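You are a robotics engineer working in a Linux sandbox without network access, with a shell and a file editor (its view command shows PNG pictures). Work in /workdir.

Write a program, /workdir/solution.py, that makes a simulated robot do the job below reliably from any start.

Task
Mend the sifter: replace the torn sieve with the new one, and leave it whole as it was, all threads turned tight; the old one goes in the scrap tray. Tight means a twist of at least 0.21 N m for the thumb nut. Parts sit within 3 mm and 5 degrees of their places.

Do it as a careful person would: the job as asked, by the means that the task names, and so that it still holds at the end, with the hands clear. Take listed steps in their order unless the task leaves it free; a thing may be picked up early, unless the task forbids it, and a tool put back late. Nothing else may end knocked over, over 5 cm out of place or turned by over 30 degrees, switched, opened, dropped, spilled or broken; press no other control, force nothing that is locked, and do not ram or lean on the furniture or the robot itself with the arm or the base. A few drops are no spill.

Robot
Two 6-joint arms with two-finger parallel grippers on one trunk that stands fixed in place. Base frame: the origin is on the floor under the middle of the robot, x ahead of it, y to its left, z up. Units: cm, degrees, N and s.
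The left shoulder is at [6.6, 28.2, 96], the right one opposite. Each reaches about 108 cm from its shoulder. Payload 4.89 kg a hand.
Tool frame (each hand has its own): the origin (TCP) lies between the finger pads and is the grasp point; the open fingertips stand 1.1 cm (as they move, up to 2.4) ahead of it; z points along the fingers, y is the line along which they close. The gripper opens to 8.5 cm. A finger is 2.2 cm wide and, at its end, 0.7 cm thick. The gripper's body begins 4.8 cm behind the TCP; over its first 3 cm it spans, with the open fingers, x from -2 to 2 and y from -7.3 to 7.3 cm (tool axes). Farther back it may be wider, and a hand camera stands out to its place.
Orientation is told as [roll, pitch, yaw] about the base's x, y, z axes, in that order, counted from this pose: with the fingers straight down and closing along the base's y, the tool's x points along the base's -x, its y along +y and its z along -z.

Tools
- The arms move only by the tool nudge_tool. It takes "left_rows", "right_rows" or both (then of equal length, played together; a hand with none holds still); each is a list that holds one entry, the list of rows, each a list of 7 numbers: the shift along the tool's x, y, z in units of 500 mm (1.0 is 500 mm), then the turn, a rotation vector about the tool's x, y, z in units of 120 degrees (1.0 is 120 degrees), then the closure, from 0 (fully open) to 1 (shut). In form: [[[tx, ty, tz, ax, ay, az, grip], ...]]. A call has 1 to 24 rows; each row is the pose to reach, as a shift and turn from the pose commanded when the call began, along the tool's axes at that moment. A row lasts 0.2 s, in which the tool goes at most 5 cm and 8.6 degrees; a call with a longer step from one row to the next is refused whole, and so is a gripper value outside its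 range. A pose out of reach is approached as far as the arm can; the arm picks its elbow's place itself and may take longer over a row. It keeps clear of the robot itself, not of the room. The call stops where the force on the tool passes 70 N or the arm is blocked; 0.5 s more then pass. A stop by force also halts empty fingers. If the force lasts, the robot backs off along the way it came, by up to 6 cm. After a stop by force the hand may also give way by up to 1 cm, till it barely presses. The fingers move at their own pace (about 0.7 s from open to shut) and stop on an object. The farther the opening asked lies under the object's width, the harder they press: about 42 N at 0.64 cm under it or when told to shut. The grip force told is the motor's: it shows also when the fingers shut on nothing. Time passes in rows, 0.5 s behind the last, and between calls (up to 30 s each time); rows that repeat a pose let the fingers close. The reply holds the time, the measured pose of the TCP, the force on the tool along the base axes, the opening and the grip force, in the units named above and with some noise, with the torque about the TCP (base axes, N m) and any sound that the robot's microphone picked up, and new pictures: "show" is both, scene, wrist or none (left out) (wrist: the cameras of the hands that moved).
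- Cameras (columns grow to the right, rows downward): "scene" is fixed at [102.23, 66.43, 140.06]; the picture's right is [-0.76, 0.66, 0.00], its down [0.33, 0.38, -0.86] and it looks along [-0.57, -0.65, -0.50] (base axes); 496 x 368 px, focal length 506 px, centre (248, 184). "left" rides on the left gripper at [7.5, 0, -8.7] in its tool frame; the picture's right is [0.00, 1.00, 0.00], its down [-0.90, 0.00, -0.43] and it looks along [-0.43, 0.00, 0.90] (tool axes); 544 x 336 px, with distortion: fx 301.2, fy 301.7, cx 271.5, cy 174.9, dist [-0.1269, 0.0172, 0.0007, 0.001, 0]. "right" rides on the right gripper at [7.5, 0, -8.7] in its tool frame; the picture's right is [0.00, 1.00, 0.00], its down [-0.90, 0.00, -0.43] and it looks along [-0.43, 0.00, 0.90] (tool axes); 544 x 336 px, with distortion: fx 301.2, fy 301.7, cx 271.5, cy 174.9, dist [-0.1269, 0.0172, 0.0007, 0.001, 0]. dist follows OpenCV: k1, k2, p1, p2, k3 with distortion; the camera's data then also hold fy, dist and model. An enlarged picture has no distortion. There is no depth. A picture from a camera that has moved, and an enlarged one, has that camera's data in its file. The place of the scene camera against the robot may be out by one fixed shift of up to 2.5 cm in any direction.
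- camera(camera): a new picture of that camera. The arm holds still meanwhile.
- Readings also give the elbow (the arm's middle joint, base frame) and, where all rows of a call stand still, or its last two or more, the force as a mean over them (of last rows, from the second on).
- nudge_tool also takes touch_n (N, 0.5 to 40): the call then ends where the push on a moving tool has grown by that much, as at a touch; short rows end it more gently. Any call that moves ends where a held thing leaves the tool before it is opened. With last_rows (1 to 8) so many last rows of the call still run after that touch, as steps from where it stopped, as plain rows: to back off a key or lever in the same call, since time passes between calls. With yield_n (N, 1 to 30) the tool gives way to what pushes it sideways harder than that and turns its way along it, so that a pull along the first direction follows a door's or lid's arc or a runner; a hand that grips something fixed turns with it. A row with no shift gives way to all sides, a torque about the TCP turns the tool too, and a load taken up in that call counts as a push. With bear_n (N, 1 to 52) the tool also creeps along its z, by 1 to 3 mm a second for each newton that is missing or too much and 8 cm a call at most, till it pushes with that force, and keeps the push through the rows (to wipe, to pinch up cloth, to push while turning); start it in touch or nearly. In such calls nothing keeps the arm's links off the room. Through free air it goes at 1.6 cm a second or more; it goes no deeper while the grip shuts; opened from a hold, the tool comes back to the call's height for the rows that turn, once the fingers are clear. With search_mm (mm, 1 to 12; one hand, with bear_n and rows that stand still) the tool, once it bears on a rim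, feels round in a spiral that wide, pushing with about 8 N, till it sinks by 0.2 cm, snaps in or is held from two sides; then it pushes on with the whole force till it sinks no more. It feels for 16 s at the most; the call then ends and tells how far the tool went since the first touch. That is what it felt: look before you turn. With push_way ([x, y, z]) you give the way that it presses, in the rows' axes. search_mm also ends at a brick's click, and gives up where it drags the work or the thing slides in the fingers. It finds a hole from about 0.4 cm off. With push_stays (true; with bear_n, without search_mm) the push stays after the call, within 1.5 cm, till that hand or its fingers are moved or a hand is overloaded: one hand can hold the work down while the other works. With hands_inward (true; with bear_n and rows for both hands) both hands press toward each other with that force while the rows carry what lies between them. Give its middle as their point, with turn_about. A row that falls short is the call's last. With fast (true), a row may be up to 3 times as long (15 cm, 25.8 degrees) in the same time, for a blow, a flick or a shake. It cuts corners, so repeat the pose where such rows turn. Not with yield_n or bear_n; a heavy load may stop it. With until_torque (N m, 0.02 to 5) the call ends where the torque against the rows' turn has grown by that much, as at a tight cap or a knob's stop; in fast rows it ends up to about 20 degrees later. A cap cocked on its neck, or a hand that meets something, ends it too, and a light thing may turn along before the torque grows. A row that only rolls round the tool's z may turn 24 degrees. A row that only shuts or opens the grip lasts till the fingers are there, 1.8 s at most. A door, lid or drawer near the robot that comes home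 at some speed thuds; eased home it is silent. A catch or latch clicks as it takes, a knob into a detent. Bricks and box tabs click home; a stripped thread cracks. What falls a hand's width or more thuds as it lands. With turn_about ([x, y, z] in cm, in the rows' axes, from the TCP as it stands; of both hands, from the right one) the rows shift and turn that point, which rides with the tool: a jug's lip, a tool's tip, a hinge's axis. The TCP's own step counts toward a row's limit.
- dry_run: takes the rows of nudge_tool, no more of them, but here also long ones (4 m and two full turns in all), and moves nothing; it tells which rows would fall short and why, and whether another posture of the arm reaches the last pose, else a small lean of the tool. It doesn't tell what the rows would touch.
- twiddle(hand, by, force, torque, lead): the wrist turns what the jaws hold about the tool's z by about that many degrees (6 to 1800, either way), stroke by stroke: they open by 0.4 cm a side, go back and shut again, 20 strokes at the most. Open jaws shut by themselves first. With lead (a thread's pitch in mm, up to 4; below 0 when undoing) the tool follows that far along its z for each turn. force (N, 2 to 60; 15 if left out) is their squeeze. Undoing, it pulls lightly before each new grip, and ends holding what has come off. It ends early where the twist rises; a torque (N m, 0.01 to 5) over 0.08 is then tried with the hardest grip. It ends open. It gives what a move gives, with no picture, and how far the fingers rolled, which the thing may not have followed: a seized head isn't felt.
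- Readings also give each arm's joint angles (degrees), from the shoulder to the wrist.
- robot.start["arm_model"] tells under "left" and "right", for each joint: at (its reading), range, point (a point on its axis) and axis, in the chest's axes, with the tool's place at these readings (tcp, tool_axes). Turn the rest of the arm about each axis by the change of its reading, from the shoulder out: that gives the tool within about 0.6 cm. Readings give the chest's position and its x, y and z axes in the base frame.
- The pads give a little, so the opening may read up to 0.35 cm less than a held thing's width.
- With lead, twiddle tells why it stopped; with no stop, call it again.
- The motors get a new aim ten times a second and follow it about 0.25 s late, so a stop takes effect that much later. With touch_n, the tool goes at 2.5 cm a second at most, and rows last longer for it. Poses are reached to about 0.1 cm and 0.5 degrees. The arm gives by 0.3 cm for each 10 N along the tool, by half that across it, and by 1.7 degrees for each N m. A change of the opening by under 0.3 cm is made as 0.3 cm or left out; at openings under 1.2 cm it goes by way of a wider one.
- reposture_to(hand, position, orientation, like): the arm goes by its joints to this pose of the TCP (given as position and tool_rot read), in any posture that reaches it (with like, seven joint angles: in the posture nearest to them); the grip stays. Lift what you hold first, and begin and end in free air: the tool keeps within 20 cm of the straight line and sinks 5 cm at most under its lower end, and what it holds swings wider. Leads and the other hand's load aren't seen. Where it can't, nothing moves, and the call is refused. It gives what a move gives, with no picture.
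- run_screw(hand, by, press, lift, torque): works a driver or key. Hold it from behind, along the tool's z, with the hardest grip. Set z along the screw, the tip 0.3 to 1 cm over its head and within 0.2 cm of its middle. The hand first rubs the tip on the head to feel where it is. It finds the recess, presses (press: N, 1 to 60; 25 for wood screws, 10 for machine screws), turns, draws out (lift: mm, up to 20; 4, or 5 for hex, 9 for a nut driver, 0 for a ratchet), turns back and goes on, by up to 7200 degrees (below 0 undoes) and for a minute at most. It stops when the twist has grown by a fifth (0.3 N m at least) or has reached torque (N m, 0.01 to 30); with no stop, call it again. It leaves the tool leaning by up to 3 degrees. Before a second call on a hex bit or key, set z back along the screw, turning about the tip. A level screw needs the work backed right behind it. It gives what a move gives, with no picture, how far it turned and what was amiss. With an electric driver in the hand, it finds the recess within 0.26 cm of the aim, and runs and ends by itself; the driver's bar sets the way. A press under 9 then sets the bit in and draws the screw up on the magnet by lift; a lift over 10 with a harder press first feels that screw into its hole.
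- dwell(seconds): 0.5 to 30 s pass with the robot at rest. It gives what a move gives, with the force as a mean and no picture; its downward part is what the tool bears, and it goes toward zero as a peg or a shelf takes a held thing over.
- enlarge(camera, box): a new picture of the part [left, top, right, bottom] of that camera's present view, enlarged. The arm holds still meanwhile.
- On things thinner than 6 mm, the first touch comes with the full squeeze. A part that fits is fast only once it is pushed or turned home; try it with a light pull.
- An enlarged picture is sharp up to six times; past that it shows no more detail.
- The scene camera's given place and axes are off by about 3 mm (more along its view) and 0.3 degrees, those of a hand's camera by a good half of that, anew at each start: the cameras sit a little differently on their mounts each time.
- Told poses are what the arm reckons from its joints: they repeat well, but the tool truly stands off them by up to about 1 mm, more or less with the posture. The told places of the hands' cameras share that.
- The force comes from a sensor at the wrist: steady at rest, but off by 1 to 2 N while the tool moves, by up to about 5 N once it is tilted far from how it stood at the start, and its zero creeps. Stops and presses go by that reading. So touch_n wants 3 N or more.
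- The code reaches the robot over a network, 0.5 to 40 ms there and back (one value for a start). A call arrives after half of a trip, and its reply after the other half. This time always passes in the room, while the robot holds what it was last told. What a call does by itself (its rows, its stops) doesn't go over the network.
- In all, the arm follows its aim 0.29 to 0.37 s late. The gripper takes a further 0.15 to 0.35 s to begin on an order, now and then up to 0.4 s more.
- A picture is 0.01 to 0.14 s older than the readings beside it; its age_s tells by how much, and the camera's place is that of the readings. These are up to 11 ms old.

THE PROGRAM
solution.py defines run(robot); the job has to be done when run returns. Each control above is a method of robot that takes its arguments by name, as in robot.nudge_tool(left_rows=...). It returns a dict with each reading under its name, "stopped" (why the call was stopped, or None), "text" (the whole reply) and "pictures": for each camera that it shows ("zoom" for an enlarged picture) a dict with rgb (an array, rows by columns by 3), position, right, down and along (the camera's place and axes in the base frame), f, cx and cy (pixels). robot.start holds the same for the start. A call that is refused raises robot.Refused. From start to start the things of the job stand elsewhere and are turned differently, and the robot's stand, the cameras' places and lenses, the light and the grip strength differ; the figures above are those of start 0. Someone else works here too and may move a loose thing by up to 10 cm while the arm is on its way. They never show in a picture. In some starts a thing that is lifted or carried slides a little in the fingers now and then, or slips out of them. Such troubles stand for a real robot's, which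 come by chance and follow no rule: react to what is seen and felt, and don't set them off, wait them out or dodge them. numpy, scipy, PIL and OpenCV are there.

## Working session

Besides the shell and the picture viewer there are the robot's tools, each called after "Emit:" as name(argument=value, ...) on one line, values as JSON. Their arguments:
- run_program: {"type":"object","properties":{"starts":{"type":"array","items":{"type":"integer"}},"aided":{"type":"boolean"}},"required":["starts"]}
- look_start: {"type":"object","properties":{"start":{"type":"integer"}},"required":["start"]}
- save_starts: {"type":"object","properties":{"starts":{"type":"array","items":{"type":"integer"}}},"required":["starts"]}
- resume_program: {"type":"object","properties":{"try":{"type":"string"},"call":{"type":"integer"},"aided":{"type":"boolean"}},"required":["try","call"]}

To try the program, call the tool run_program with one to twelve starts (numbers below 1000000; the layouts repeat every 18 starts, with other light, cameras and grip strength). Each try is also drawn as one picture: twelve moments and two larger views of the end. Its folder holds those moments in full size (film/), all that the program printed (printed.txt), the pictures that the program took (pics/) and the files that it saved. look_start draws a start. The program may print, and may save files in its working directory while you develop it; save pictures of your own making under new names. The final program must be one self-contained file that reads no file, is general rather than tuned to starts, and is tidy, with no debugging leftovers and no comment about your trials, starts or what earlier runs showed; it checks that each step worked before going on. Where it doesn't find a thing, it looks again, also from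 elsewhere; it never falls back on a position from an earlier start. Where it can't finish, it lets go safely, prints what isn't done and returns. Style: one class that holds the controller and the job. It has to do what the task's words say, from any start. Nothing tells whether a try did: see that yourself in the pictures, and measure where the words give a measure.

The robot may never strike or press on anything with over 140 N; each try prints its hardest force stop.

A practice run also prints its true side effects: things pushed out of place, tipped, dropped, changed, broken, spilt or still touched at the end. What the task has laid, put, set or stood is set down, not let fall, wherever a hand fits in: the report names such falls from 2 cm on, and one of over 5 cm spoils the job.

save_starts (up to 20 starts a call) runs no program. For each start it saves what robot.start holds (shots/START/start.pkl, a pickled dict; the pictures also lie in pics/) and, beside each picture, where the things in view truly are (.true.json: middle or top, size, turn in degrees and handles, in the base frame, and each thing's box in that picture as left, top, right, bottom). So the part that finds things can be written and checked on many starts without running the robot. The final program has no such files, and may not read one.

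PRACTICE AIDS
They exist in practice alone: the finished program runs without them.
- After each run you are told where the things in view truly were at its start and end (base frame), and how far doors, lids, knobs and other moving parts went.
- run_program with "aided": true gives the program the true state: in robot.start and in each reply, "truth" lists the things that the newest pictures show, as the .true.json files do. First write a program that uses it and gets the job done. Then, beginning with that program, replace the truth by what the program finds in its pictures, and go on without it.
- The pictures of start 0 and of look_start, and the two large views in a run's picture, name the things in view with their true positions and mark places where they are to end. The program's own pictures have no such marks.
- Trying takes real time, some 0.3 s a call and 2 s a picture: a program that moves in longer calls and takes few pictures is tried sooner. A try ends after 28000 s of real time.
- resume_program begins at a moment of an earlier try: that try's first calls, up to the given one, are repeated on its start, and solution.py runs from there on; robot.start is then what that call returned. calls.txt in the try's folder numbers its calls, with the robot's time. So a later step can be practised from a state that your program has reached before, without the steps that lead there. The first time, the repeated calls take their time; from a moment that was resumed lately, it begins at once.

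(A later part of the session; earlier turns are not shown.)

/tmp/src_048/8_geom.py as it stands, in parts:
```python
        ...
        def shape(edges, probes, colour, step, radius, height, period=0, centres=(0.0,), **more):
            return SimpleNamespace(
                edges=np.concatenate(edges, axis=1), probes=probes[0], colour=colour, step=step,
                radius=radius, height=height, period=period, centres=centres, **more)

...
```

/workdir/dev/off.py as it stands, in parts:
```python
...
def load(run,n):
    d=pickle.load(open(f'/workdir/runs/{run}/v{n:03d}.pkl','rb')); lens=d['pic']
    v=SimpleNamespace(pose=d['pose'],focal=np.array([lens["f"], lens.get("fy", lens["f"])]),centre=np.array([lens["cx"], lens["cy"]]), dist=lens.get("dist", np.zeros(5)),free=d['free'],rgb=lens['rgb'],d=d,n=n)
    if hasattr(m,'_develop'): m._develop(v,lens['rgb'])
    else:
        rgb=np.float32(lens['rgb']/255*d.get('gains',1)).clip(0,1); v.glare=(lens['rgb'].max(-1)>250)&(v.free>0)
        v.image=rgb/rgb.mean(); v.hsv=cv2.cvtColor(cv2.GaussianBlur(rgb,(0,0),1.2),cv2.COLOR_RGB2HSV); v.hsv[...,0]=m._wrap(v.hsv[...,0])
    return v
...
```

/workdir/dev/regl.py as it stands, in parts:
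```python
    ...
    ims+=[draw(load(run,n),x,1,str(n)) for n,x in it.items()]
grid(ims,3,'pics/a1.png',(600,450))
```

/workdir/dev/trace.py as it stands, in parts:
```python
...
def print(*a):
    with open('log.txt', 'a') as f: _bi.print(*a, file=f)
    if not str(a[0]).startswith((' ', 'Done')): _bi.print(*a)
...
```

Emit:
run_program(starts=[7012,7013,7014,7015,7016,7017,7018,7019,7020,7021,7022,7023])

```text
start 7012: the program ran to its end; ended at 927 s after 498 calls; force stops 0; side effects: none; picture: runs/050_start7012/film.png
truly, at the start (base frame, cm): sifter stand middle [68.3, 19.0, 86.0], turned -4.0 degrees; sieve pan middle [68.3, 19.0, 79.7], turned -4.0 degrees; blue sieve middle [68.3, 19.0, 82.9], turned -4.0 degrees; new sieve middle [58.0, 35.9, 77.9], turned -125.0 degrees; red sieve middle [68.3, 19.0, 89.3], turned -4.0 degrees; sieve lid middle [68.3, 19.0, 92.2], turned -4.0 degrees; clamp bar middle [68.3, 19.0, 94.4], turned -4.0 degrees; thumb nut middle [60.3, 19.6, 95.9], turned -4.0 degrees; thumb nut middle [76.3, 18.4, 95.9], turned -4.0 degrees; torn sieve middle [68.3, 19.0, 86.1], turned -4.0 degrees; scrap tray top [83.4, -1.4, 76.4], turned -45.0 degrees
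truly, at the end (base frame, cm): sifter stand middle [68.2, 19.0, 86.0], turned -4.0 degrees; sieve pan middle [68.2, 19.1, 79.7], turned -4.0 degrees; blue sieve middle [68.2, 19.1, 82.9], turned -4.0 degrees; new sieve middle [68.2, 19.1, 86.1], turned -126.0 degrees; red sieve middle [68.2, 19.1, 89.4], turned -3.0 degrees; sieve lid middle [68.2, 19.1, 92.3], turned -5.0 degrees; clamp bar middle [68.3, 19.0, 94.5], turned -4.0 degrees; thumb nut middle [60.3, 19.6, 96.0], turned 106.0 degrees; thumb nut middle [76.2, 18.4, 96.0], turned 102.0 degrees; torn sieve middle [83.2, -1.5, 78.3], turned -25.0 degrees; scrap tray top [83.4, -1.4, 76.4], turned -45.0 degrees
Done: find the sifter, the new sieve and the tray
Done: unscrew the first nut
Done: unscrew the second nut
Done: take off the clamp bar
Done: take off the lid
Done: take off the upper sieve
Done: put the torn sieve in the tray
Done: put on the new sieve
Done: put on the upper sieve
Done: put on the lid
Done: put on the clamp bar
Done: screw the first nut tight
Done: screw the second nut tight

start 7013: the program ran to its end; ended at 930 s after 517 calls; force stops 0; side effects: none; picture: runs/050_start7013/film.png
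truly, at the start (base frame, cm): sifter stand middle [76.6, -0.6, 86.0], turned -30.0 degrees; sieve pan middle [76.6, -0.6, 79.7], turned -30.0 degrees; blue sieve middle [76.6, -0.6, 82.9], turned -30.0 degrees; new sieve middle [55.2, 19.8, 77.9], turned 25.0 degrees; red sieve middle [76.6, -0.6, 89.3], turned -30.0 degrees; sieve lid middle [76.6, -0.6, 92.2], turned -30.0 degrees; clamp bar middle [76.6, -0.6, 94.4], turned -30.0 degrees; thumb nut middle [69.7, 3.4, 95.9], turned -30.0 degrees; thumb nut middle [83.6, -4.6, 95.9], turned -30.0 degrees; torn sieve middle [76.6, -0.6, 86.1], turned -30.0 degrees; scrap tray top [94.0, -19.1, 76.4], turned -45.0 degrees
truly, at the end (base frame, cm): sifter stand middle [76.7, -0.9, 86.0], turned -29.0 degrees; sieve pan middle [76.6, -0.9, 79.7], turned -29.0 degrees; blue sieve middle [76.6, -0.9, 82.9], turned -29.0 degrees; new sieve middle [76.6, -0.9, 86.1], turned -1.0 degrees; red sieve middle [76.6, -0.9, 89.3], turned -29.0 degrees; sieve lid middle [76.6, -0.9, 92.2], turned -28.0 degrees; clamp bar middle [76.7, -0.9, 94.5], turned -29.0 degrees; thumb nut middle [69.7, 3.0, 96.0], turned 81.0 degrees; thumb nut middle [83.7, -4.7, 95.9], turned -103.0 degrees; torn sieve middle [93.7, -19.3, 78.3], turned -25.0 degrees; scrap tray top [94.0, -19.1, 76.4], turned -45.0 degrees
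Done: find the sifter, the new sieve and the tray
Done: unscrew the first nut
Done: unscrew the second nut
Done: take off the clamp bar
Done: take off the lid
Done: take off the upper sieve
Done: put the torn sieve in the tray
Done: put on the new sieve
Done: put on the upper sieve
Done: put on the lid
Done: put on the clamp bar
Done: screw the first nut tight
Done: screw the second nut tight

start 7014: the program ran to its end; ended at 969 s after 527 calls; force stops 0; side effects: none; picture: runs/050_start7014/film.png
truly, at the start (base frame, cm): sifter stand middle [75.9, 15.8, 86.0], turned -59.0 degrees; sieve pan middle [75.9, 15.8, 79.7], turned -59.0 degrees; blue sieve middle [75.9, 15.8, 82.9], turned -59.0 degrees; new sieve middle [63.8, 34.9, 77.9], turned -14.0 degrees; red sieve middle [75.9, 15.8, 89.3], turned -59.0 degrees; sieve lid middle [75.9, 15.8, 92.2], turned -59.0 degrees; clamp bar middle [75.9, 15.8, 94.4], turned -59.0 degrees; thumb nut middle [71.7, 22.7, 95.9], turned -59.0 degrees; thumb nut middle [80.0, 9.0, 95.9], turned -59.0 degrees; torn sieve middle [75.9, 15.8, 86.1], turned -59.0 degrees; scrap tray top [94.0, -12.0, 76.4], turned -45.0 degrees
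truly, at the end (base frame, cm): sifter stand middle [75.9, 16.1, 86.0], turned -60.0 degrees; sieve pan middle [75.9, 16.1, 79.7], turned -60.0 degrees; blue sieve middle [75.9, 16.1, 82.9], turned -60.0 degrees; new sieve middle [75.9, 16.1, 86.1], turned -75.0 degrees; red sieve middle [75.9, 16.2, 89.3], turned -59.0 degrees; sieve lid middle [76.0, 16.2, 92.2], turned -60.0 degrees; clamp bar middle [75.9, 16.1, 94.4], turned -60.0 degrees; thumb nut middle [71.9, 23.0, 95.9], turned 27.0 degrees; thumb nut middle [79.9, 9.1, 95.9], turned 17.0 degrees; torn sieve middle [93.9, -12.0, 78.3], turned -96.0 degrees; scrap tray top [94.0, -12.0, 76.4], turned -45.0 degrees
Done: find the sifter, the new sieve and the tray
Done: unscrew the first nut
Done: unscrew the second nut
Done: take off the clamp bar
Done: take off the lid
Done: take off the upper sieve
Done: put the torn sieve in the tray
Done: put on the new sieve
Done: put on the upper sieve
Done: put on the lid
Done: put on the clamp bar
Done: screw the first nut tight
Done: screw the second nut tight

start 7015: the program ran to its end; ended at 1036 s after 558 calls; force stops 0; side effects: none; picture: runs/050_start7015/film.png
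truly, at the start (base frame, cm): sifter stand middle [69.8, -0.8, 86.0], turned -80.0 degrees; sieve pan middle [69.8, -0.8, 79.7], turned -80.0 degrees; blue sieve middle [69.8, -0.8, 82.9], turned -80.0 degrees; new sieve middle [54.5, 25.2, 77.9], turned 78.0 degrees; red sieve middle [69.8, -0.8, 89.3], turned -80.0 degrees; sieve lid middle [69.8, -0.8, 92.2], turned -80.0 degrees; clamp bar middle [69.8, -0.8, 94.4], turned -80.0 degrees; thumb nut middle [68.3, 7.0, 95.9], turned -80.0 degrees; thumb nut middle [71.2, -8.7, 95.9], turned -80.0 degrees; torn sieve middle [69.8, -0.8, 86.1], turned -80.0 degrees; scrap tray top [90.5, -15.6, 76.4], turned -45.0 degrees
truly, at the end (base frame, cm): sifter stand middle [70.1, -0.6, 86.0], turned -81.0 degrees; sieve pan middle [70.2, -0.6, 79.7], turned -81.0 degrees; blue sieve middle [70.2, -0.6, 82.9], turned -82.0 degrees; new sieve middle [70.2, -0.6, 86.1], turned -4.0 degrees; red sieve middle [70.2, -0.6, 89.3], turned -82.0 degrees; sieve lid middle [70.2, -0.6, 92.2], turned -81.0 degrees; clamp bar middle [70.1, -0.6, 94.4], turned -81.0 degrees; thumb nut middle [68.8, 7.3, 95.9], turned 2.0 degrees; thumb nut middle [71.4, -8.5, 95.9], turned 6.0 degrees; torn sieve middle [90.6, -15.7, 78.3], turned -86.0 degrees
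Done: find the sifter, the new sieve and the tray
Done: unscrew the first nut
Done: unscrew the second nut
Done: take off the clamp bar
Done: take off the lid
Done: take off the upper sieve
Done: put the torn sieve in the tray
Trying again to put on the new sieve: the new sieve does not go home
Trying again to put on the new sieve: the new sieve is not seen in its place
Done: put on the new sieve
Done: put on the upper sieve
Done: put on the lid
Done: put on the clamp bar
Done: screw the first nut tight
Done: screw the second nut tight

start 7016: the program ran to its end; ended at 948 s after 524 calls; force stops 0; side effects: none; picture: runs/050_start7016/film.png
truly, at the start (base frame, cm): sifter stand middle [77.5, 10.8, 86.0], turned -86.0 degrees; sieve pan middle [77.5, 10.8, 79.7], turned -86.0 degrees; blue sieve middle [77.5, 10.8, 82.9], turned -86.0 degrees; new sieve middle [63.2, 28.4, 77.9], turned 38.0 degrees; red sieve middle [77.5, 10.8, 89.3], turned -86.0 degrees; sieve lid middle [77.5, 10.8, 92.2], turned -86.0 degrees; clamp bar middle [77.5, 10.8, 94.4], turned -86.0 degrees; thumb nut middle [77.1, 18.8, 95.9], turned -86.0 degrees; thumb nut middle [78.0, 2.8, 95.9], turned -86.0 degrees; torn sieve middle [77.5, 10.8, 86.1], turned -86.0 degrees; scrap tray top [87.0, -12.0, 76.4], turned -45.0 degrees
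truly, at the end (base frame, cm): sifter stand middle [77.6, 10.7, 86.0], turned -87.0 degrees; sieve pan middle [77.6, 10.8, 79.7], turned -87.0 degrees; blue sieve middle [77.6, 10.8, 82.9], turned -87.0 degrees; new sieve middle [77.6, 10.8, 86.1], turned -54.0 degrees; red sieve middle [77.6, 10.8, 89.4], turned -89.0 degrees; sieve lid middle [77.7, 10.8, 92.3], turned -88.0 degrees; clamp bar middle [77.5, 10.8, 94.5], turned -87.0 degrees; thumb nut middle [77.1, 18.7, 95.9], turned 15.0 degrees; thumb nut middle [78.0, 2.8, 96.0], turned 27.0 degrees; torn sieve middle [87.0, -12.6, 78.3], turned -124.0 degrees; scrap tray top [87.0, -12.0, 76.4], turned -45.0 degrees
Done: find the sifter, the new sieve and the tray
Done: unscrew the first nut
Done: unscrew the second nut
Done: take off the clamp bar
Done: take off the lid
Done: take off the upper sieve
Done: put the torn sieve in the tray
Trying again to put on the new sieve: the new sieve is not where it was
Done: put on the new sieve
Done: put on the upper sieve
Done: put on the lid
Done: put on the clamp bar
Done: screw the first nut tight
Done: screw the second nut tight

start 7017: the program ran to its end; ended at 943 s after 525 calls; force stops 0; side effects: none; picture: runs/050_start7017/film.png
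truly, at the start (base frame, cm): sifter stand middle [72.0, 5.2, 86.0], turned -81.0 degrees; sieve pan middle [72.0, 5.2, 79.7], turned -81.0 degrees; blue sieve middle [72.0, 5.2, 82.9], turned -81.0 degrees; new sieve middle [57.8, 24.4, 77.9], turned 155.0 degrees; red sieve middle [72.0, 5.2, 89.3], turned -81.0 degrees; sieve lid middle [72.0, 5.2, 92.2], turned -81.0 degrees; clamp bar middle [72.0, 5.2, 94.4], turned -81.0 degrees; thumb nut middle [70.7, 13.1, 95.9], turned -81.0 degrees; thumb nut middle [73.3, -2.7, 95.9], turned -81.0 degrees; torn sieve middle [72.0, 5.2, 86.1], turned -81.0 degrees; scrap tray top [94.0, -12.0, 76.4], turned -45.0 degrees
truly, at the end (base frame, cm): sifter stand middle [72.0, 5.2, 86.0], turned -82.0 degrees; sieve pan middle [71.9, 5.1, 79.7], turned -82.0 degrees; blue sieve middle [71.9, 5.1, 82.9], turned -82.0 degrees; new sieve middle [71.9, 5.1, 86.1], turned 69.0 degrees; red sieve middle [71.9, 5.1, 89.3], turned -83.0 degrees; sieve lid middle [71.9, 5.1, 92.2], turned -84.0 degrees; clamp bar middle [72.0, 5.2, 94.4], turned -82.0 degrees; thumb nut middle [70.9, 13.1, 95.9], turned 2.0 degrees; thumb nut middle [73.1, -2.8, 95.9], turned 5.0 degrees; torn sieve middle [94.2, -11.9, 78.3], turned -66.0 degrees; scrap tray top [94.0, -12.0, 76.4], turned -45.0 degrees
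Done: find the sifter, the new sieve and the tray
Done: unscrew the first nut
Done: unscrew the second nut
Done: take off the clamp bar
Done: take off the lid
Done: take off the upper sieve
Done: put the torn sieve in the tray
Done: put on the new sieve
Done: put on the upper sieve
Done: put on the lid
Done: put on the clamp bar
Done: screw the first nut tight
Done: screw the second nut tight

start 7018: the program ran to its end; ended at 1065 s after 668 calls; force stops 0; side effects: none; picture: runs/050_start7018/film.png
truly, at the start (base frame, cm): sifter stand middle [64.6, 2.9, 86.0], turned -18.0 degrees; sieve pan middle [64.6, 2.9, 79.7], turned -18.0 degrees; blue sieve middle [64.6, 2.9, 82.9], turned -18.0 degrees; new sieve middle [56.8, 32.6, 77.9], turned -139.0 degrees; red sieve middle [64.6, 2.9, 89.3], turned -18.0 degrees; sieve lid middle [64.6, 2.9, 92.2], turned -18.0 degrees; clamp bar middle [64.6, 2.9, 94.4], turned -18.0 degrees; thumb nut middle [57.0, 5.3, 95.9], turned -18.0 degrees; thumb nut middle [72.2, 0.5, 95.9], turned -18.0 degrees; torn sieve middle [64.6, 2.9, 86.1], turned -18.0 degrees; scrap tray top [83.4, -8.5, 76.4], turned -45.0 degrees
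truly, at the end (base frame, cm): sifter stand middle [64.7, 3.0, 86.0], turned -18.0 degrees; sieve pan middle [64.6, 2.9, 79.7], turned -18.0 degrees; blue sieve middle [64.6, 2.9, 82.9], turned -18.0 degrees; new sieve middle [64.6, 2.9, 86.1], turned -155.0 degrees; red sieve middle [64.6, 2.9, 89.3], turned -18.0 degrees; sieve lid middle [64.6, 2.9, 92.2], turned -19.0 degrees; clamp bar middle [64.7, 3.1, 94.5], turned -19.0 degrees; thumb nut middle [66.7, 14.0, 76.8], turned -133.0 degrees; thumb nut middle [55.8, 18.2, 76.8], turned 64.0 degrees; torn sieve middle [83.2, -8.6, 78.3], turned -5.0 degrees; scrap tray top [83.4, -8.5, 76.4], turned -45.0 degrees
Done: find the sifter, the new sieve and the tray
Done: unscrew the first nut
Done: unscrew the second nut
Done: take off the clamp bar
Done: take off the lid
Done: take off the upper sieve
Done: put the torn sieve in the tray
Done: put on the new sieve
Done: put on the upper sieve
Trying again to put on the lid: the lid is not where it was
Done: put on the lid
Done: put on the clamp bar
Trying again to screw the first nut tight: the first nut has slipped out of the fingers
Trying again to screw the first nut tight: the first nut is not where it was seen
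Trying again to screw the first nut tight: the first nut is not where it was seen
Trying again to screw the first nut tight: the first nut is not where it was seen
Trying again to screw the first nut tight: the first nut is not where it was seen
Trying again to screw the first nut tight: the first nut is not where it was seen
Trying again to screw the first nut tight: the first nut is not where it was seen
Trying again to screw the first nut tight: the first nut is not where it was seen
Trying again to screw the first nut tight: the first nut is not where it was seen
Trying again to screw the first nut tight: the first nut is not where it was seen
Trying again to screw the first nut tight: the first nut is not where it was seen
Trying again to screw the first nut tight: the first nut is not where it was seen
Trying again to screw the first nut tight: the first nut is not where it was seen
Trying again to screw the first nut tight: the first nut is not where it was seen
Trying again to screw the first nut tight: the first nut is not where it was seen
Giving up: could not screw the first nut tight. Not done: screw the first nut tight; screw the second nut tight

start 7019: the program ran to its end; ended at 1325 s after 673 calls; force stops 0; side effects: none; picture: runs/050_start7019/film.png
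truly, at the start (base frame, cm): sifter stand middle [79.7, 4.4, 86.0], turned -51.0 degrees; sieve pan middle [79.7, 4.4, 79.7], turned -51.0 degrees; blue sieve middle [79.7, 4.4, 82.9], turned -51.0 degrees; new sieve middle [82.7, 24.7, 77.9], turned 7.0 degrees; red sieve middle [79.7, 4.4, 89.3], turned -51.0 degrees; sieve lid middle [79.7, 4.4, 92.2], turned -51.0 degrees; clamp bar middle [79.7, 4.4, 94.4], turned -51.0 degrees; thumb nut middle [74.6, 10.6, 95.9], turned -51.0 degrees; thumb nut middle [84.7, -1.8, 95.9], turned -51.0 degrees; torn sieve middle [79.7, 4.4, 86.1], turned -51.0 degrees; scrap tray top [101.1, -12.0, 76.4], turned -45.0 degrees
truly, at the end (base frame, cm): sifter stand middle [80.2, 3.7, 86.0], turned -50.0 degrees; sieve pan middle [80.1, 3.7, 79.7], turned -50.0 degrees; blue sieve middle [80.1, 3.7, 82.9], turned -50.0 degrees; new sieve middle [80.1, 3.7, 86.2], turned -41.0 degrees; red sieve middle [80.1, 3.7, 89.4], turned -69.0 degrees; sieve lid middle [80.2, 3.7, 92.3], turned -52.0 degrees; clamp bar middle [80.2, 3.6, 94.4], turned -50.0 degrees; thumb nut middle [75.0, 9.8, 95.9], turned 40.0 degrees; thumb nut middle [85.3, -2.5, 95.9], turned 27.0 degrees; torn sieve middle [101.0, -11.9, 78.3], turned -28.0 degrees; scrap tray top [101.1, -12.0, 76.4], turned -45.0 degrees
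Done: find the sifter, the new sieve and the tray
Done: unscrew the first nut
Done: unscrew the second nut
Done: take off the clamp bar
Done: take off the lid
Done: take off the upper sieve
Done: put the torn sieve in the tray
Done: put on the new sieve
Trying again to put on the upper sieve: the upper sieve has slipped out of the fingers
Done: put on the upper sieve
Done: put on the lid
Done: put on the clamp bar
Done: screw the first nut tight
Done: screw the second nut tight

start 7020: the program ran to its end; ended at 942 s after 508 calls; force stops 0; side effects: none; picture: runs/050_start7020/film.png
truly, at the start (base frame, cm): sifter stand middle [55.7, 17.3, 86.0], turned -62.0 degrees; sieve pan middle [55.7, 17.3, 79.7], turned -62.0 degrees; blue sieve middle [55.7, 17.3, 82.9], turned -62.0 degrees; new sieve middle [36.6, 32.4, 77.9], turned -114.0 degrees; red sieve middle [55.7, 17.3, 89.3], turned -62.0 degrees; sieve lid middle [55.7, 17.3, 92.2], turned -62.0 degrees; clamp bar middle [55.7, 17.3, 94.4], turned -62.0 degrees; thumb nut middle [51.8, 24.4, 95.9], turned -62.0 degrees; thumb nut middle [59.5, 10.3, 95.9], turned -62.0 degrees; torn sieve middle [55.7, 17.3, 86.1], turned -62.0 degrees; scrap tray top [79.9, -5.0, 76.4], turned -45.0 degrees; bamboo lid middle [77.3, 71.8, 81.4], turned 37.0 degrees
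truly, at the end (base frame, cm): sifter stand middle [55.5, 17.4, 86.0], turned -60.0 degrees; sieve pan middle [55.5, 17.3, 79.7], turned -61.0 degrees; blue sieve middle [55.5, 17.3, 82.9], turned -61.0 degrees; new sieve middle [55.5, 17.3, 86.1], turned -179.0 degrees; red sieve middle [55.5, 17.3, 89.3], turned -61.0 degrees; sieve lid middle [55.5, 17.3, 92.2], turned 153.0 degrees; clamp bar middle [55.4, 17.4, 94.5], turned -61.0 degrees; thumb nut middle [51.6, 24.4, 95.9], turned 30.0 degrees; thumb nut middle [59.4, 10.5, 96.0], turned 51.0 degrees; torn sieve middle [80.0, -4.9, 78.3], turned -44.0 degrees; scrap tray top [79.9, -5.0, 76.4], turned -45.0 degrees
Done: find the sifter, the new sieve and the tray
Done: unscrew the first nut
Done: unscrew the second nut
Done: take off the clamp bar
Done: take off the lid
Done: take off the upper sieve
Done: put the torn sieve in the tray
Done: put on the new sieve
Done: put on the upper sieve
Trying again to put on the lid: the lid has slipped out of the fingers
Done: put on the lid
Done: put on the clamp bar
Done: screw the first nut tight
Done: screw the second nut tight

start 7021: the program ran to its end; ended at 963 s after 534 calls; force stops 0; side effects: none; picture: runs/050_start7021/film.png
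truly, at the start (base frame, cm): sifter stand middle [83.1, 21.3, 86.0], turned -122.0 degrees; sieve pan middle [83.1, 21.3, 79.7], turned -122.0 degrees; blue sieve middle [83.1, 21.3, 82.9], turned -122.0 degrees; new sieve middle [60.6, 24.7, 77.9], turned 167.0 degrees; red sieve middle [83.1, 21.3, 89.3], turned -122.0 degrees; sieve lid middle [83.1, 21.3, 92.2], turned -122.0 degrees; clamp bar middle [83.1, 21.3, 94.4], turned -122.0 degrees; thumb nut middle [87.4, 28.1, 95.9], turned -122.0 degrees; thumb nut middle [78.8, 14.6, 95.9], turned -122.0 degrees; torn sieve middle [83.1, 21.3, 86.1], turned -122.0 degrees; scrap tray top [94.0, -12.0, 76.4], turned -45.0 degrees
truly, at the end (base frame, cm): sifter stand middle [83.2, 21.4, 86.0], turned -123.0 degrees; sieve pan middle [83.3, 21.4, 79.7], turned -122.0 degrees; blue sieve middle [83.3, 21.5, 82.9], turned -122.0 degrees; new sieve middle [83.3, 21.5, 86.1], turned -136.0 degrees; red sieve middle [83.3, 21.5, 89.3], turned -123.0 degrees; sieve lid middle [83.2, 21.5, 92.2], turned -123.0 degrees; clamp bar middle [83.3, 21.5, 94.4], turned -122.0 degrees; thumb nut middle [87.5, 28.2, 95.9], turned -40.0 degrees; thumb nut middle [78.9, 14.7, 95.9], turned -38.0 degrees; torn sieve middle [93.8, -12.1, 78.3], turned -96.0 degrees; scrap tray top [94.0, -12.0, 76.4], turned -45.0 degrees
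Done: find the sifter, the new sieve and the tray
Done: unscrew the first nut
Done: unscrew the second nut
Done: take off the clamp bar
Done: take off the lid
Done: take off the upper sieve
Done: put the torn sieve in the tray
Done: put on the new sieve
Done: put on the upper sieve
Done: put on the lid
Done: put on the clamp bar
Done: screw the first nut tight
Done: screw the second nut tight

start 7022: the program ran to its end; ended at 960 s after 508 calls; force stops 0; side effects: none; picture: runs/050_start7022/film.png
truly, at the start (base frame, cm): sifter stand middle [66.5, 19.6, 86.0], turned -53.0 degrees; sieve pan middle [66.5, 19.6, 79.7], turned -53.0 degrees; blue sieve middle [66.5, 19.6, 82.9], turned -53.0 degrees; new sieve middle [50.2, 37.3, 77.9], turned 60.0 degrees; red sieve middle [66.5, 19.6, 89.3], turned -53.0 degrees; sieve lid middle [66.5, 19.6, 92.2], turned -53.0 degrees; clamp bar middle [66.5, 19.6, 94.4], turned -53.0 degrees; thumb nut middle [61.7, 26.0, 95.9], turned -53.0 degrees; thumb nut middle [71.4, 13.3, 95.9], turned -53.0 degrees; torn sieve middle [66.5, 19.6, 86.1], turned -53.0 degrees; scrap tray top [87.0, -5.0, 76.4], turned -45.0 degrees
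truly, at the end (base frame, cm): sifter stand middle [66.6, 19.7, 86.0], turned -53.0 degrees; sieve pan middle [66.6, 19.8, 79.7], turned -53.0 degrees; blue sieve middle [66.6, 19.8, 82.9], turned -53.0 degrees; new sieve middle [66.6, 19.8, 86.1], turned 8.0 degrees; red sieve middle [66.6, 19.8, 89.3], turned -52.0 degrees; sieve lid middle [66.6, 19.8, 92.2], turned -57.0 degrees; clamp bar middle [66.5, 19.8, 94.5], turned -53.0 degrees; thumb nut middle [61.8, 26.1, 96.0], turned 53.0 degrees; thumb nut middle [71.4, 13.3, 96.0], turned -145.0 degrees; torn sieve middle [87.2, -4.8, 78.3], turned -125.0 degrees; scrap tray top [87.0, -5.0, 76.4], turned -45.0 degrees
Done: find the sifter, the new sieve and the tray
Done: unscrew the first nut
Done: unscrew the second nut
Done: take off the clamp bar
Done: take off the lid
Done: take off the upper sieve
Done: put the torn sieve in the tray
Done: put on the new sieve
Done: put on the upper sieve
Done: put on the lid
Done: put on the clamp bar
Done: screw the first nut tight
Trying again to screw the second nut tight: the fingers have missed the second nut
Done: screw the second nut tight

start 7023: the program ran to its end; ended at 934 s after 501 calls; force stops 0; side effects: none; picture: runs/050_start7023/film.png
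truly, at the start (base frame, cm): sifter stand middle [56.5, 10.3, 86.0], turned -14.0 degrees; sieve pan middle [56.5, 10.3, 79.7], turned -14.0 degrees; blue sieve middle [56.5, 10.3, 82.9], turned -14.0 degrees; new sieve middle [68.1, 35.9, 77.9], turned -71.0 degrees; red sieve middle [56.5, 10.3, 89.3], turned -14.0 degrees; sieve lid middle [56.5, 10.3, 92.2], turned -14.0 degrees; clamp bar middle [56.5, 10.3, 94.4], turned -14.0 degrees; thumb nut middle [48.7, 12.2, 95.9], turned -14.0 degrees; thumb nut middle [64.3, 8.4, 95.9], turned -14.0 degrees; torn sieve middle [56.5, 10.3, 86.1], turned -14.0 degrees; scrap tray top [79.9, -5.0, 76.4], turned -45.0 degrees
truly, at the end (base frame, cm): sifter stand middle [56.2, 10.2, 86.0], turned -15.0 degrees; sieve pan middle [56.1, 10.2, 79.7], turned -14.0 degrees; blue sieve middle [56.1, 10.2, 82.9], turned -14.0 degrees; new sieve middle [56.1, 10.2, 86.1], turned -87.0 degrees; red sieve middle [56.1, 10.2, 89.3], turned -14.0 degrees; sieve lid middle [56.1, 10.2, 92.2], turned -14.0 degrees; clamp bar middle [56.3, 10.2, 94.4], turned -15.0 degrees; thumb nut middle [48.5, 12.2, 95.9], turned -118.0 degrees; thumb nut middle [64.0, 8.2, 95.9], turned 65.0 degrees; torn sieve middle [79.8, -4.9, 78.3], turned -33.0 degrees; scrap tray top [79.9, -5.0, 76.4], turned -45.0 degrees
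Done: find the sifter, the new sieve and the tray
Done: unscrew the first nut
Done: unscrew the second nut
Done: take off the clamp bar
Done: take off the lid
Done: take off the upper sieve
Done: put the torn sieve in the tray
Done: put on the new sieve
Done: put on the upper sieve
Done: put on the lid
Done: put on the clamp bar
Done: screw the first nut tight
Done: screw the second nut tight
```

```bash
cd /workdir/runs/050_start7018; ls pics | grep png | tail -110 | tr '\n' ' '; echo; awk 'NR>=385 && NR<=450' calls.txt | tr '\n' ';'; python - <<'E'
import json,glob,numpy as np
for f in sorted(glob.glob('pics/*.json')):
    n=int(f[5:8])
    if 385<=n<=460:
        c=json.load(open(f)); print(f, np.round(c['position'],2), np.round(c['along'],2), np.round(c['right'],2), round(c['f']))
E
```

```text
500_zoom.png 502_zoom.png 504_zoom.png 506_zoom.png 508_zoom.png 510_zoom.png 512_zoom.png 514_zoom.png 516_zoom.png 518_zoom.png 520_zoom.png 522_zoom.png 524_zoom.png 526_zoom.png 528_zoom.png 530_zoom.png 532_zoom.png 535_zoom.png 537_zoom.png 539_zoom.png 541_zoom.png 543_zoom.png 545_zoom.png 547_zoom.png 549_zoom.png 551_zoom.png 553_zoom.png 555_zoom.png 557_zoom.png 559_zoom.png 561_zoom.png 563_zoom.png 565_zoom.png 567_zoom.png 569_zoom.png 571_zoom.png 574_zoom.png 576_zoom.png 578_zoom.png 580_zoom.png 582_zoom.png 584_zoom.png 586_zoom.png 588_zoom.png 590_zoom.png 592_zoom.png 594_zoom.png 596_zoom.png 598_zoom.png 600_zoom.png 602_zoom.png 604_zoom.png 606_zoom.png 608_zoom.png 610_zoom.png 612_zoom.png 615_zoom.png 617_zoom.png 619_zoom.png 621_zoom.png 623_zoom.png 625_zoom.png 627_zoom.png 629_zoom.png 631_zoom.png 633_zoom.png 635_zoom.png 637_zoom.png 639_zoom.png 641_zoom.png 643_zoom.png 645_zoom.png 647_zoom.png 649_zoom.png 651_zoom.png 653_zoom.png 655_zoom.png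 657_zoom.png 660_zoom.png 662_zoom.png 664_zoom.png 666_zoom.png 668_zoom.png 670_zoom.png 672_zoom.png 674_zoom.png 676_zoom.png 678_zoom.png 680_zoom.png 682_zoom.png 684_zoom.png 686_zoom.png 688_zoom.png 690_zoom.png 692_zoom.png 694_zoom.png 696_zoom.png 698_zoom.png 700_zoom.png 702_zoom.png 704_zoom.png 707_zoom.png 709_zoom.png 711_zoom.png 713_zoom.png 715_zoom.png 717_zoom.png 719_zoom.png 721_zoom.png 723_zoom.png 
385 719.8 s nudge_tool;386 719.8 s enlarge;387 730.2 s nudge_tool;388 733.4 s nudge_tool;389 733.4 s enlarge;390 735.8 s nudge_tool;391 735.8 s enlarge;392 738.1 s nudge_tool;393 738.1 s enlarge;394 740.4 s nudge_tool;395 740.4 s enlarge;396 742.8 s nudge_tool;397 742.8 s enlarge;398 745.1 s nudge_tool;399 745.1 s enlarge;400 747.4 s nudge_tool;401 747.5 s enlarge;402 749.8 s nudge_tool;403 749.8 s enlarge;404 752.1 s nudge_tool;405 752.1 s enlarge;406 754.4 s nudge_tool;407 754.4 s enlarge;408 757.0 s nudge_tool;409 757.0 s enlarge;410 759.3 s nudge_tool;411 759.3 s enlarge;412 761.6 s nudge_tool;413 761.6 s enlarge;414 763.9 s nudge_tool;415 763.9 s enlarge;416 766.3 s nudge_tool;417 766.3 s enlarge;418 768.6 s nudge_tool;419 768.6 s enlarge;420 770.9 s nudge_tool;421 770.9 s enlarge;422 773.2 s nudge_tool;423 773.2 s enlarge;424 775.6 s nudge_tool;425 775.6 s enlarge;426 777.9 s nudge_tool;427 777.9 s enlarge;428 780.4 s nudge_tool;429 780.5 s enlarge;430 782.7 s nudge_tool;431 782.8 s enlarge;432 785.1 s nudge_tool;433 785.1 s enlarge;434 787.4 s nudge_tool;435 787.4 s enlarge;436 789.7 s nudge_tool;437 789.7 s enlarge;438 792.0 s nudge_tool;439 792.0 s enlarge;440 794.4 s nudge_tool;441 794.4 s enlarge;442 796.7 s nudge_tool;443 796.7 s enlarge;444 799.0 s nudge_tool;445 799.0 s enlarge;446 801.3 s nudge_tool;447 801.3 s enlarge;448 803.9 s nudge_tool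;449 803.9 s enlarge;450 806.2 s nudge_tool;pics/386_left.json [ 57.61   4.98 110.41] [ 0.41 -0.13 -0.9 ] [0.3  0.95 0.  ] 301
pics/390_left.json [ 57.6    4.99 103.43] [ 0.41 -0.13 -0.9 ] [0.3  0.95 0.  ] 301
pics/394_zoom.json [ 57.6    4.99 108.92] [ 0.41 -0.13 -0.9 ] [0.3  0.95 0.  ] 422
pics/396_left.json [75.31 22.36 99.43] [ 0.21 -0.37 -0.9 ] [ 0.87  0.5  -0.  ] 301
pics/400_left.json [75.26 22.51 87.43] [ 0.22 -0.38 -0.9 ] [ 0.87  0.5  -0.  ] 301
pics/407_zoom.json [ 56.05  13.86 109.67] [ 0.42 -0.13 -0.9 ] [0.3  0.96 0.  ] 810
pics/409_zoom.json [ 67.42  10.27 109.64] [ 0.42 -0.13 -0.9 ] [0.3  0.95 0.  ] 912
pics/411_left.json [ 57.66   5.38 109.16] [ 0.41 -0.14 -0.9 ] [ 0.32  0.95 -0.  ] 301
pics/416_left.json [ 57.58   5.38 105.19] [ 0.41 -0.14 -0.9 ] [0.32 0.95 0.  ] 301
pics/420_left.json [ 57.6    5.37 108.86] [ 0.41 -0.14 -0.9 ] [0.32 0.95 0.  ] 301
pics/423_zoom.json [ 74.87  17.6  103.74] [-0.4   0.14 -0.9 ] [-0.34 -0.94  0.01] 1232
pics/428_zoom.json [74.92 17.44 87.52] [-0.41  0.15 -0.9 ] [-0.34 -0.94 -0.  ] 856
pics/432_left.json [ 74.78  17.43 114.37] [-0.4   0.15 -0.9 ] [-0.34 -0.94 -0.  ] 301
pics/435_zoom.json [ 69.17  11.2  108.06] [-0.28  0.33 -0.9 ] [-0.77 -0.64  0.  ] 1116
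pics/438_zoom.json [ 72.85  24.5  102.72] [-0.43 -0.76 -0.49] [ 0.87 -0.5   0.01] 1813
pics/440_zoom.json [ 70.7   20.36 108.9 ] [-0.22 -0.37 -0.9 ] [ 0.86 -0.51 -0.01] 1382
pics/442_zoom.json [ 72.84  24.38 102.79] [-0.43 -0.76 -0.49] [ 0.87 -0.5   0.  ] 1792
pics/444_zoom.json [ 70.46  20.34 108.93] [-0.22 -0.37 -0.9 ] [ 0.87 -0.5  -0.  ] 1380
pics/446_zoom.json [ 72.9  24.4 102.8] [-0.44 -0.75 -0.49] [ 0.86 -0.5  -0.  ] 1813
pics/448_zoom.json [ 70.49  20.42 108.92] [-0.22 -0.38 -0.9 ] [ 0.86 -0.5   0.  ] 1380
pics/450_zoom.json [ 72.83  24.35 102.89] [-0.43 -0.75 -0.5 ] [ 0.87 -0.5  -0.  ] 1813
pics/452_zoom.json [ 70.52  20.43 108.85] [-0.21 -0.38 -0.9 ] [ 0.87 -0.5   0.  ] 1380
pics/454_zoom.json [ 72.86  24.45 102.84] [-0.43 -0.75 -0.49] [ 0.87 -0.5   0.  ] 1813
pics/456_zoom.json [ 70.52  20.38 108.89] [-0.22 -0.37 -0.9 ] [ 0.87 -0.5  -0.  ] 1380
pics/458_zoom.json [ 72.92  24.42 102.82] [-0.44 -0.75 -0.49] [ 0.87 -0.5  -0.  ] 1813
```

View /workdir/runs/050_start7018/film.png

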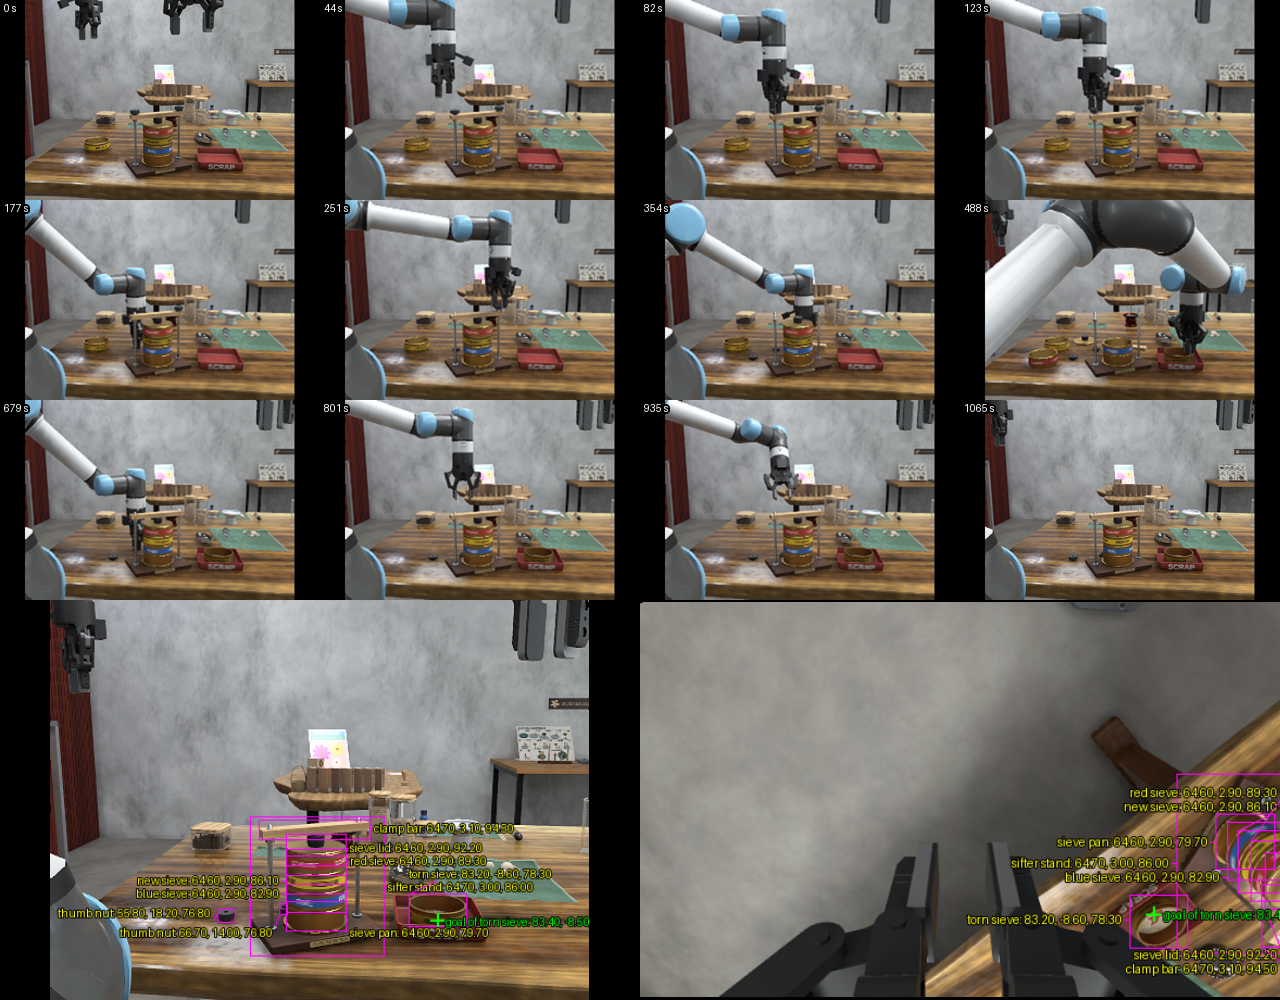

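```bash
cd /workdir; python - <<'E'
import cv2,glob,json,numpy as np
d='runs/050_start7018/pics/'
out=[]
for n in ('428_zoom','432_left','435_zoom','438_zoom','440_zoom','442_zoom'):
    im=cv2.imread(d+n+'.png'); c=json.load(open(d+n+'.json'))
    for p in ((66.7,14.0,77.6),):
        v=np.array(p)-c['position']; z=v@c['along']
        cv2.drawMarker(im,(int(c['cx']+c['f']*(v@c['right'])/z),int(c['cy']+c['f']*(v@c['down'])/z)),(0,255,0),0,10)
    k=min(520/im.shape[1],400/im.shape[0]); im=cv2.resize(im,None,fx=k,fy=k)
    t=np.zeros((400,520,3),np.uint8); t[:im.shape[0],:im.shape[1]]=im; cv2.putText(t,n,(5,20),0,.6,(0,255,255),2); out.append(t)
cv2.imwrite('pics/a1.png',np.vstack([np.hstack(out[:3]),np.hstack(out[3:])]))
E
cat dev/off.py; cat runs/050_start7018/pics/438_zoom.json; awk 'NR>=372 && NR<=392' runs/050_start7018/calls.txt | tr '\n' ';'; ls dev
```

```text
import sys,pickle,json,time,numpy as np,cv2,glob,os
sys.path.insert(0,'dev')
from types import SimpleNamespace
ns={}; exec(compile(''.join(open(p).read() for p in sorted(glob.glob('/workdir/src/*.py'))),'sol','exec'),ns)
M=ns['SifterMender']
def mk():
    m=M.__new__(M); m.shapes=m._make_shapes(); return m
m=mk()
def load(run,n):
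    d=pickle.load(open(f'/workdir/runs/{run}/v{n:03d}.pkl','rb')); lens=d['pic']
    v=SimpleNamespace(pose=d['pose'],focal=np.array([lens["f"], lens.get("fy", lens["f"])]),centre=np.array([lens["cx"], lens["cy"]]), dist=lens.get("dist", np.zeros(5)),free=d['free'],rgb=lens['rgb'],d=d,n=n)
    if hasattr(m,'_develop'): m._develop(v,lens['rgb'])
    else:
        rgb=np.float32(lens['rgb']/255*d.get('gains',1)).clip(0,1); v.glare=(lens['rgb'].max(-1)>250)&(v.free>0)
        v.image=rgb/rgb.mean(); v.hsv=cv2.cvtColor(cv2.GaussianBlur(rgb,(0,0),1.2),cv2.COLOR_RGB2HSV); v.hsv[...,0]=m._wrap(v.hsv[...,0])
    return v
def dets(run): return pickle.load(open(f'/workdir/runs/{run}/trace.pkl','rb'))['det']
def draw(view,items,k=1,text=''):
    im=view.rgb.copy(); im[view.free==0]=im[view.free==0]*.6+np.array([0,0,90])
    im=cv2.resize(im,None,fx=k,fy=k,interpolation=cv2.INTER_CUBIC)
    for shape,pose,q in items:
        px,n,sh=m._outline(view,shape,pose)
        for p in px[sh]: cv2.circle(im,tuple(np.int32((p+.5)*k*16-8)),20,(0,255,0) if q>.7 else (255,0,255),-1,cv2.LINE_AA,4)
        c=m._project(view,pose[:3,3]); cv2.putText(im,'%.2f'%q,tuple(np.int32(c*k)+[8,0]),0,.6,(0,255,255),2)
    cv2.putText(im,text,(5,18),0,.6,(255,255,0),2)
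    return im
def grid(ims,cols,name,size=None):
    if size: ims=[cv2.resize(i,None,fx=(s:=min(size[0]/i.shape[1],size[1]/i.shape[0])),fy=s,interpolation=cv2.INTER_AREA) for i in ims]
    h=max(i.shape[0] for i in ims); w=max(i.shape[1] for i in ims)
    W=np.zeros((h*-(-len(ims)//cols),w*cols,3),np.uint8)
    for k,i in enumerate(ims): W[k//cols*h:k//cols*h+i.shape[0],k%cols*w:k%cols*w+i.shape[1]]=i
    cv2.imwrite(name,W[:,:,::-1])
def gauges(run):
    used={d[0] for d in dets(run)}
    for f in sorted(glob.glob(f'/workdir/runs/{run}/v*.pkl')):
        n=int(f[-7:-4])
        if n not in used:
            v=load(run,n); d=v.d
            if d['held']: yield v,{'cla':'bar','lid':'lid','tor':'torn sieve','upp':'sieve','new':'sieve'}.get(d['held'][:3],'nut'),d['hand']@np.linalg.inv(d['grip'])
{"position": [72.85, 24.5, 102.72], "right": [0.866, -0.4999, 0.0062], "down": [-0.2475, -0.4181, 0.874], "along": [-0.4344, -0.7585, -0.4858], "f": 1813.4, "cx": 288.5, "cy": 1135.7, "age_s": 0.027}372 664.3 s nudge_tool;373 664.3 s camera;374 670.2 s nudge_tool;375 671.4 s nudge_tool;376 671.4 s enlarge;377 678.6 s nudge_tool;378 680.3 s nudge_tool;379 682.1 s nudge_tool;380 682.1 s enlarge;381 684.0 s nudge_tool;382 685.7 s nudge_tool;383 687.5 s nudge_tool;384 687.5 s camera;385 719.8 s nudge_tool;386 719.8 s enlarge;387 730.2 s nudge_tool;388 733.4 s nudge_tool;389 733.4 s enlarge;390 735.8 s nudge_tool;391 735.8 s enlarge;392 738.1 s nudge_tool;a1.py
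a2.py
a3.py
a4.py
ask.py
base.py
bench.py
bench_mk.py
crop.py
cs.py
e1.py
e2.py
e3.py
e4.py
e5.py
e6.py
e7.py
ed.py
evalg.py
kin.py
mkx.sh
mock.py
off.py
reask.py
redo.py
regl.py
rep.py
show.py
t1.py
tops.py
trace.py
tt.py
x.py
x_nest.py
```

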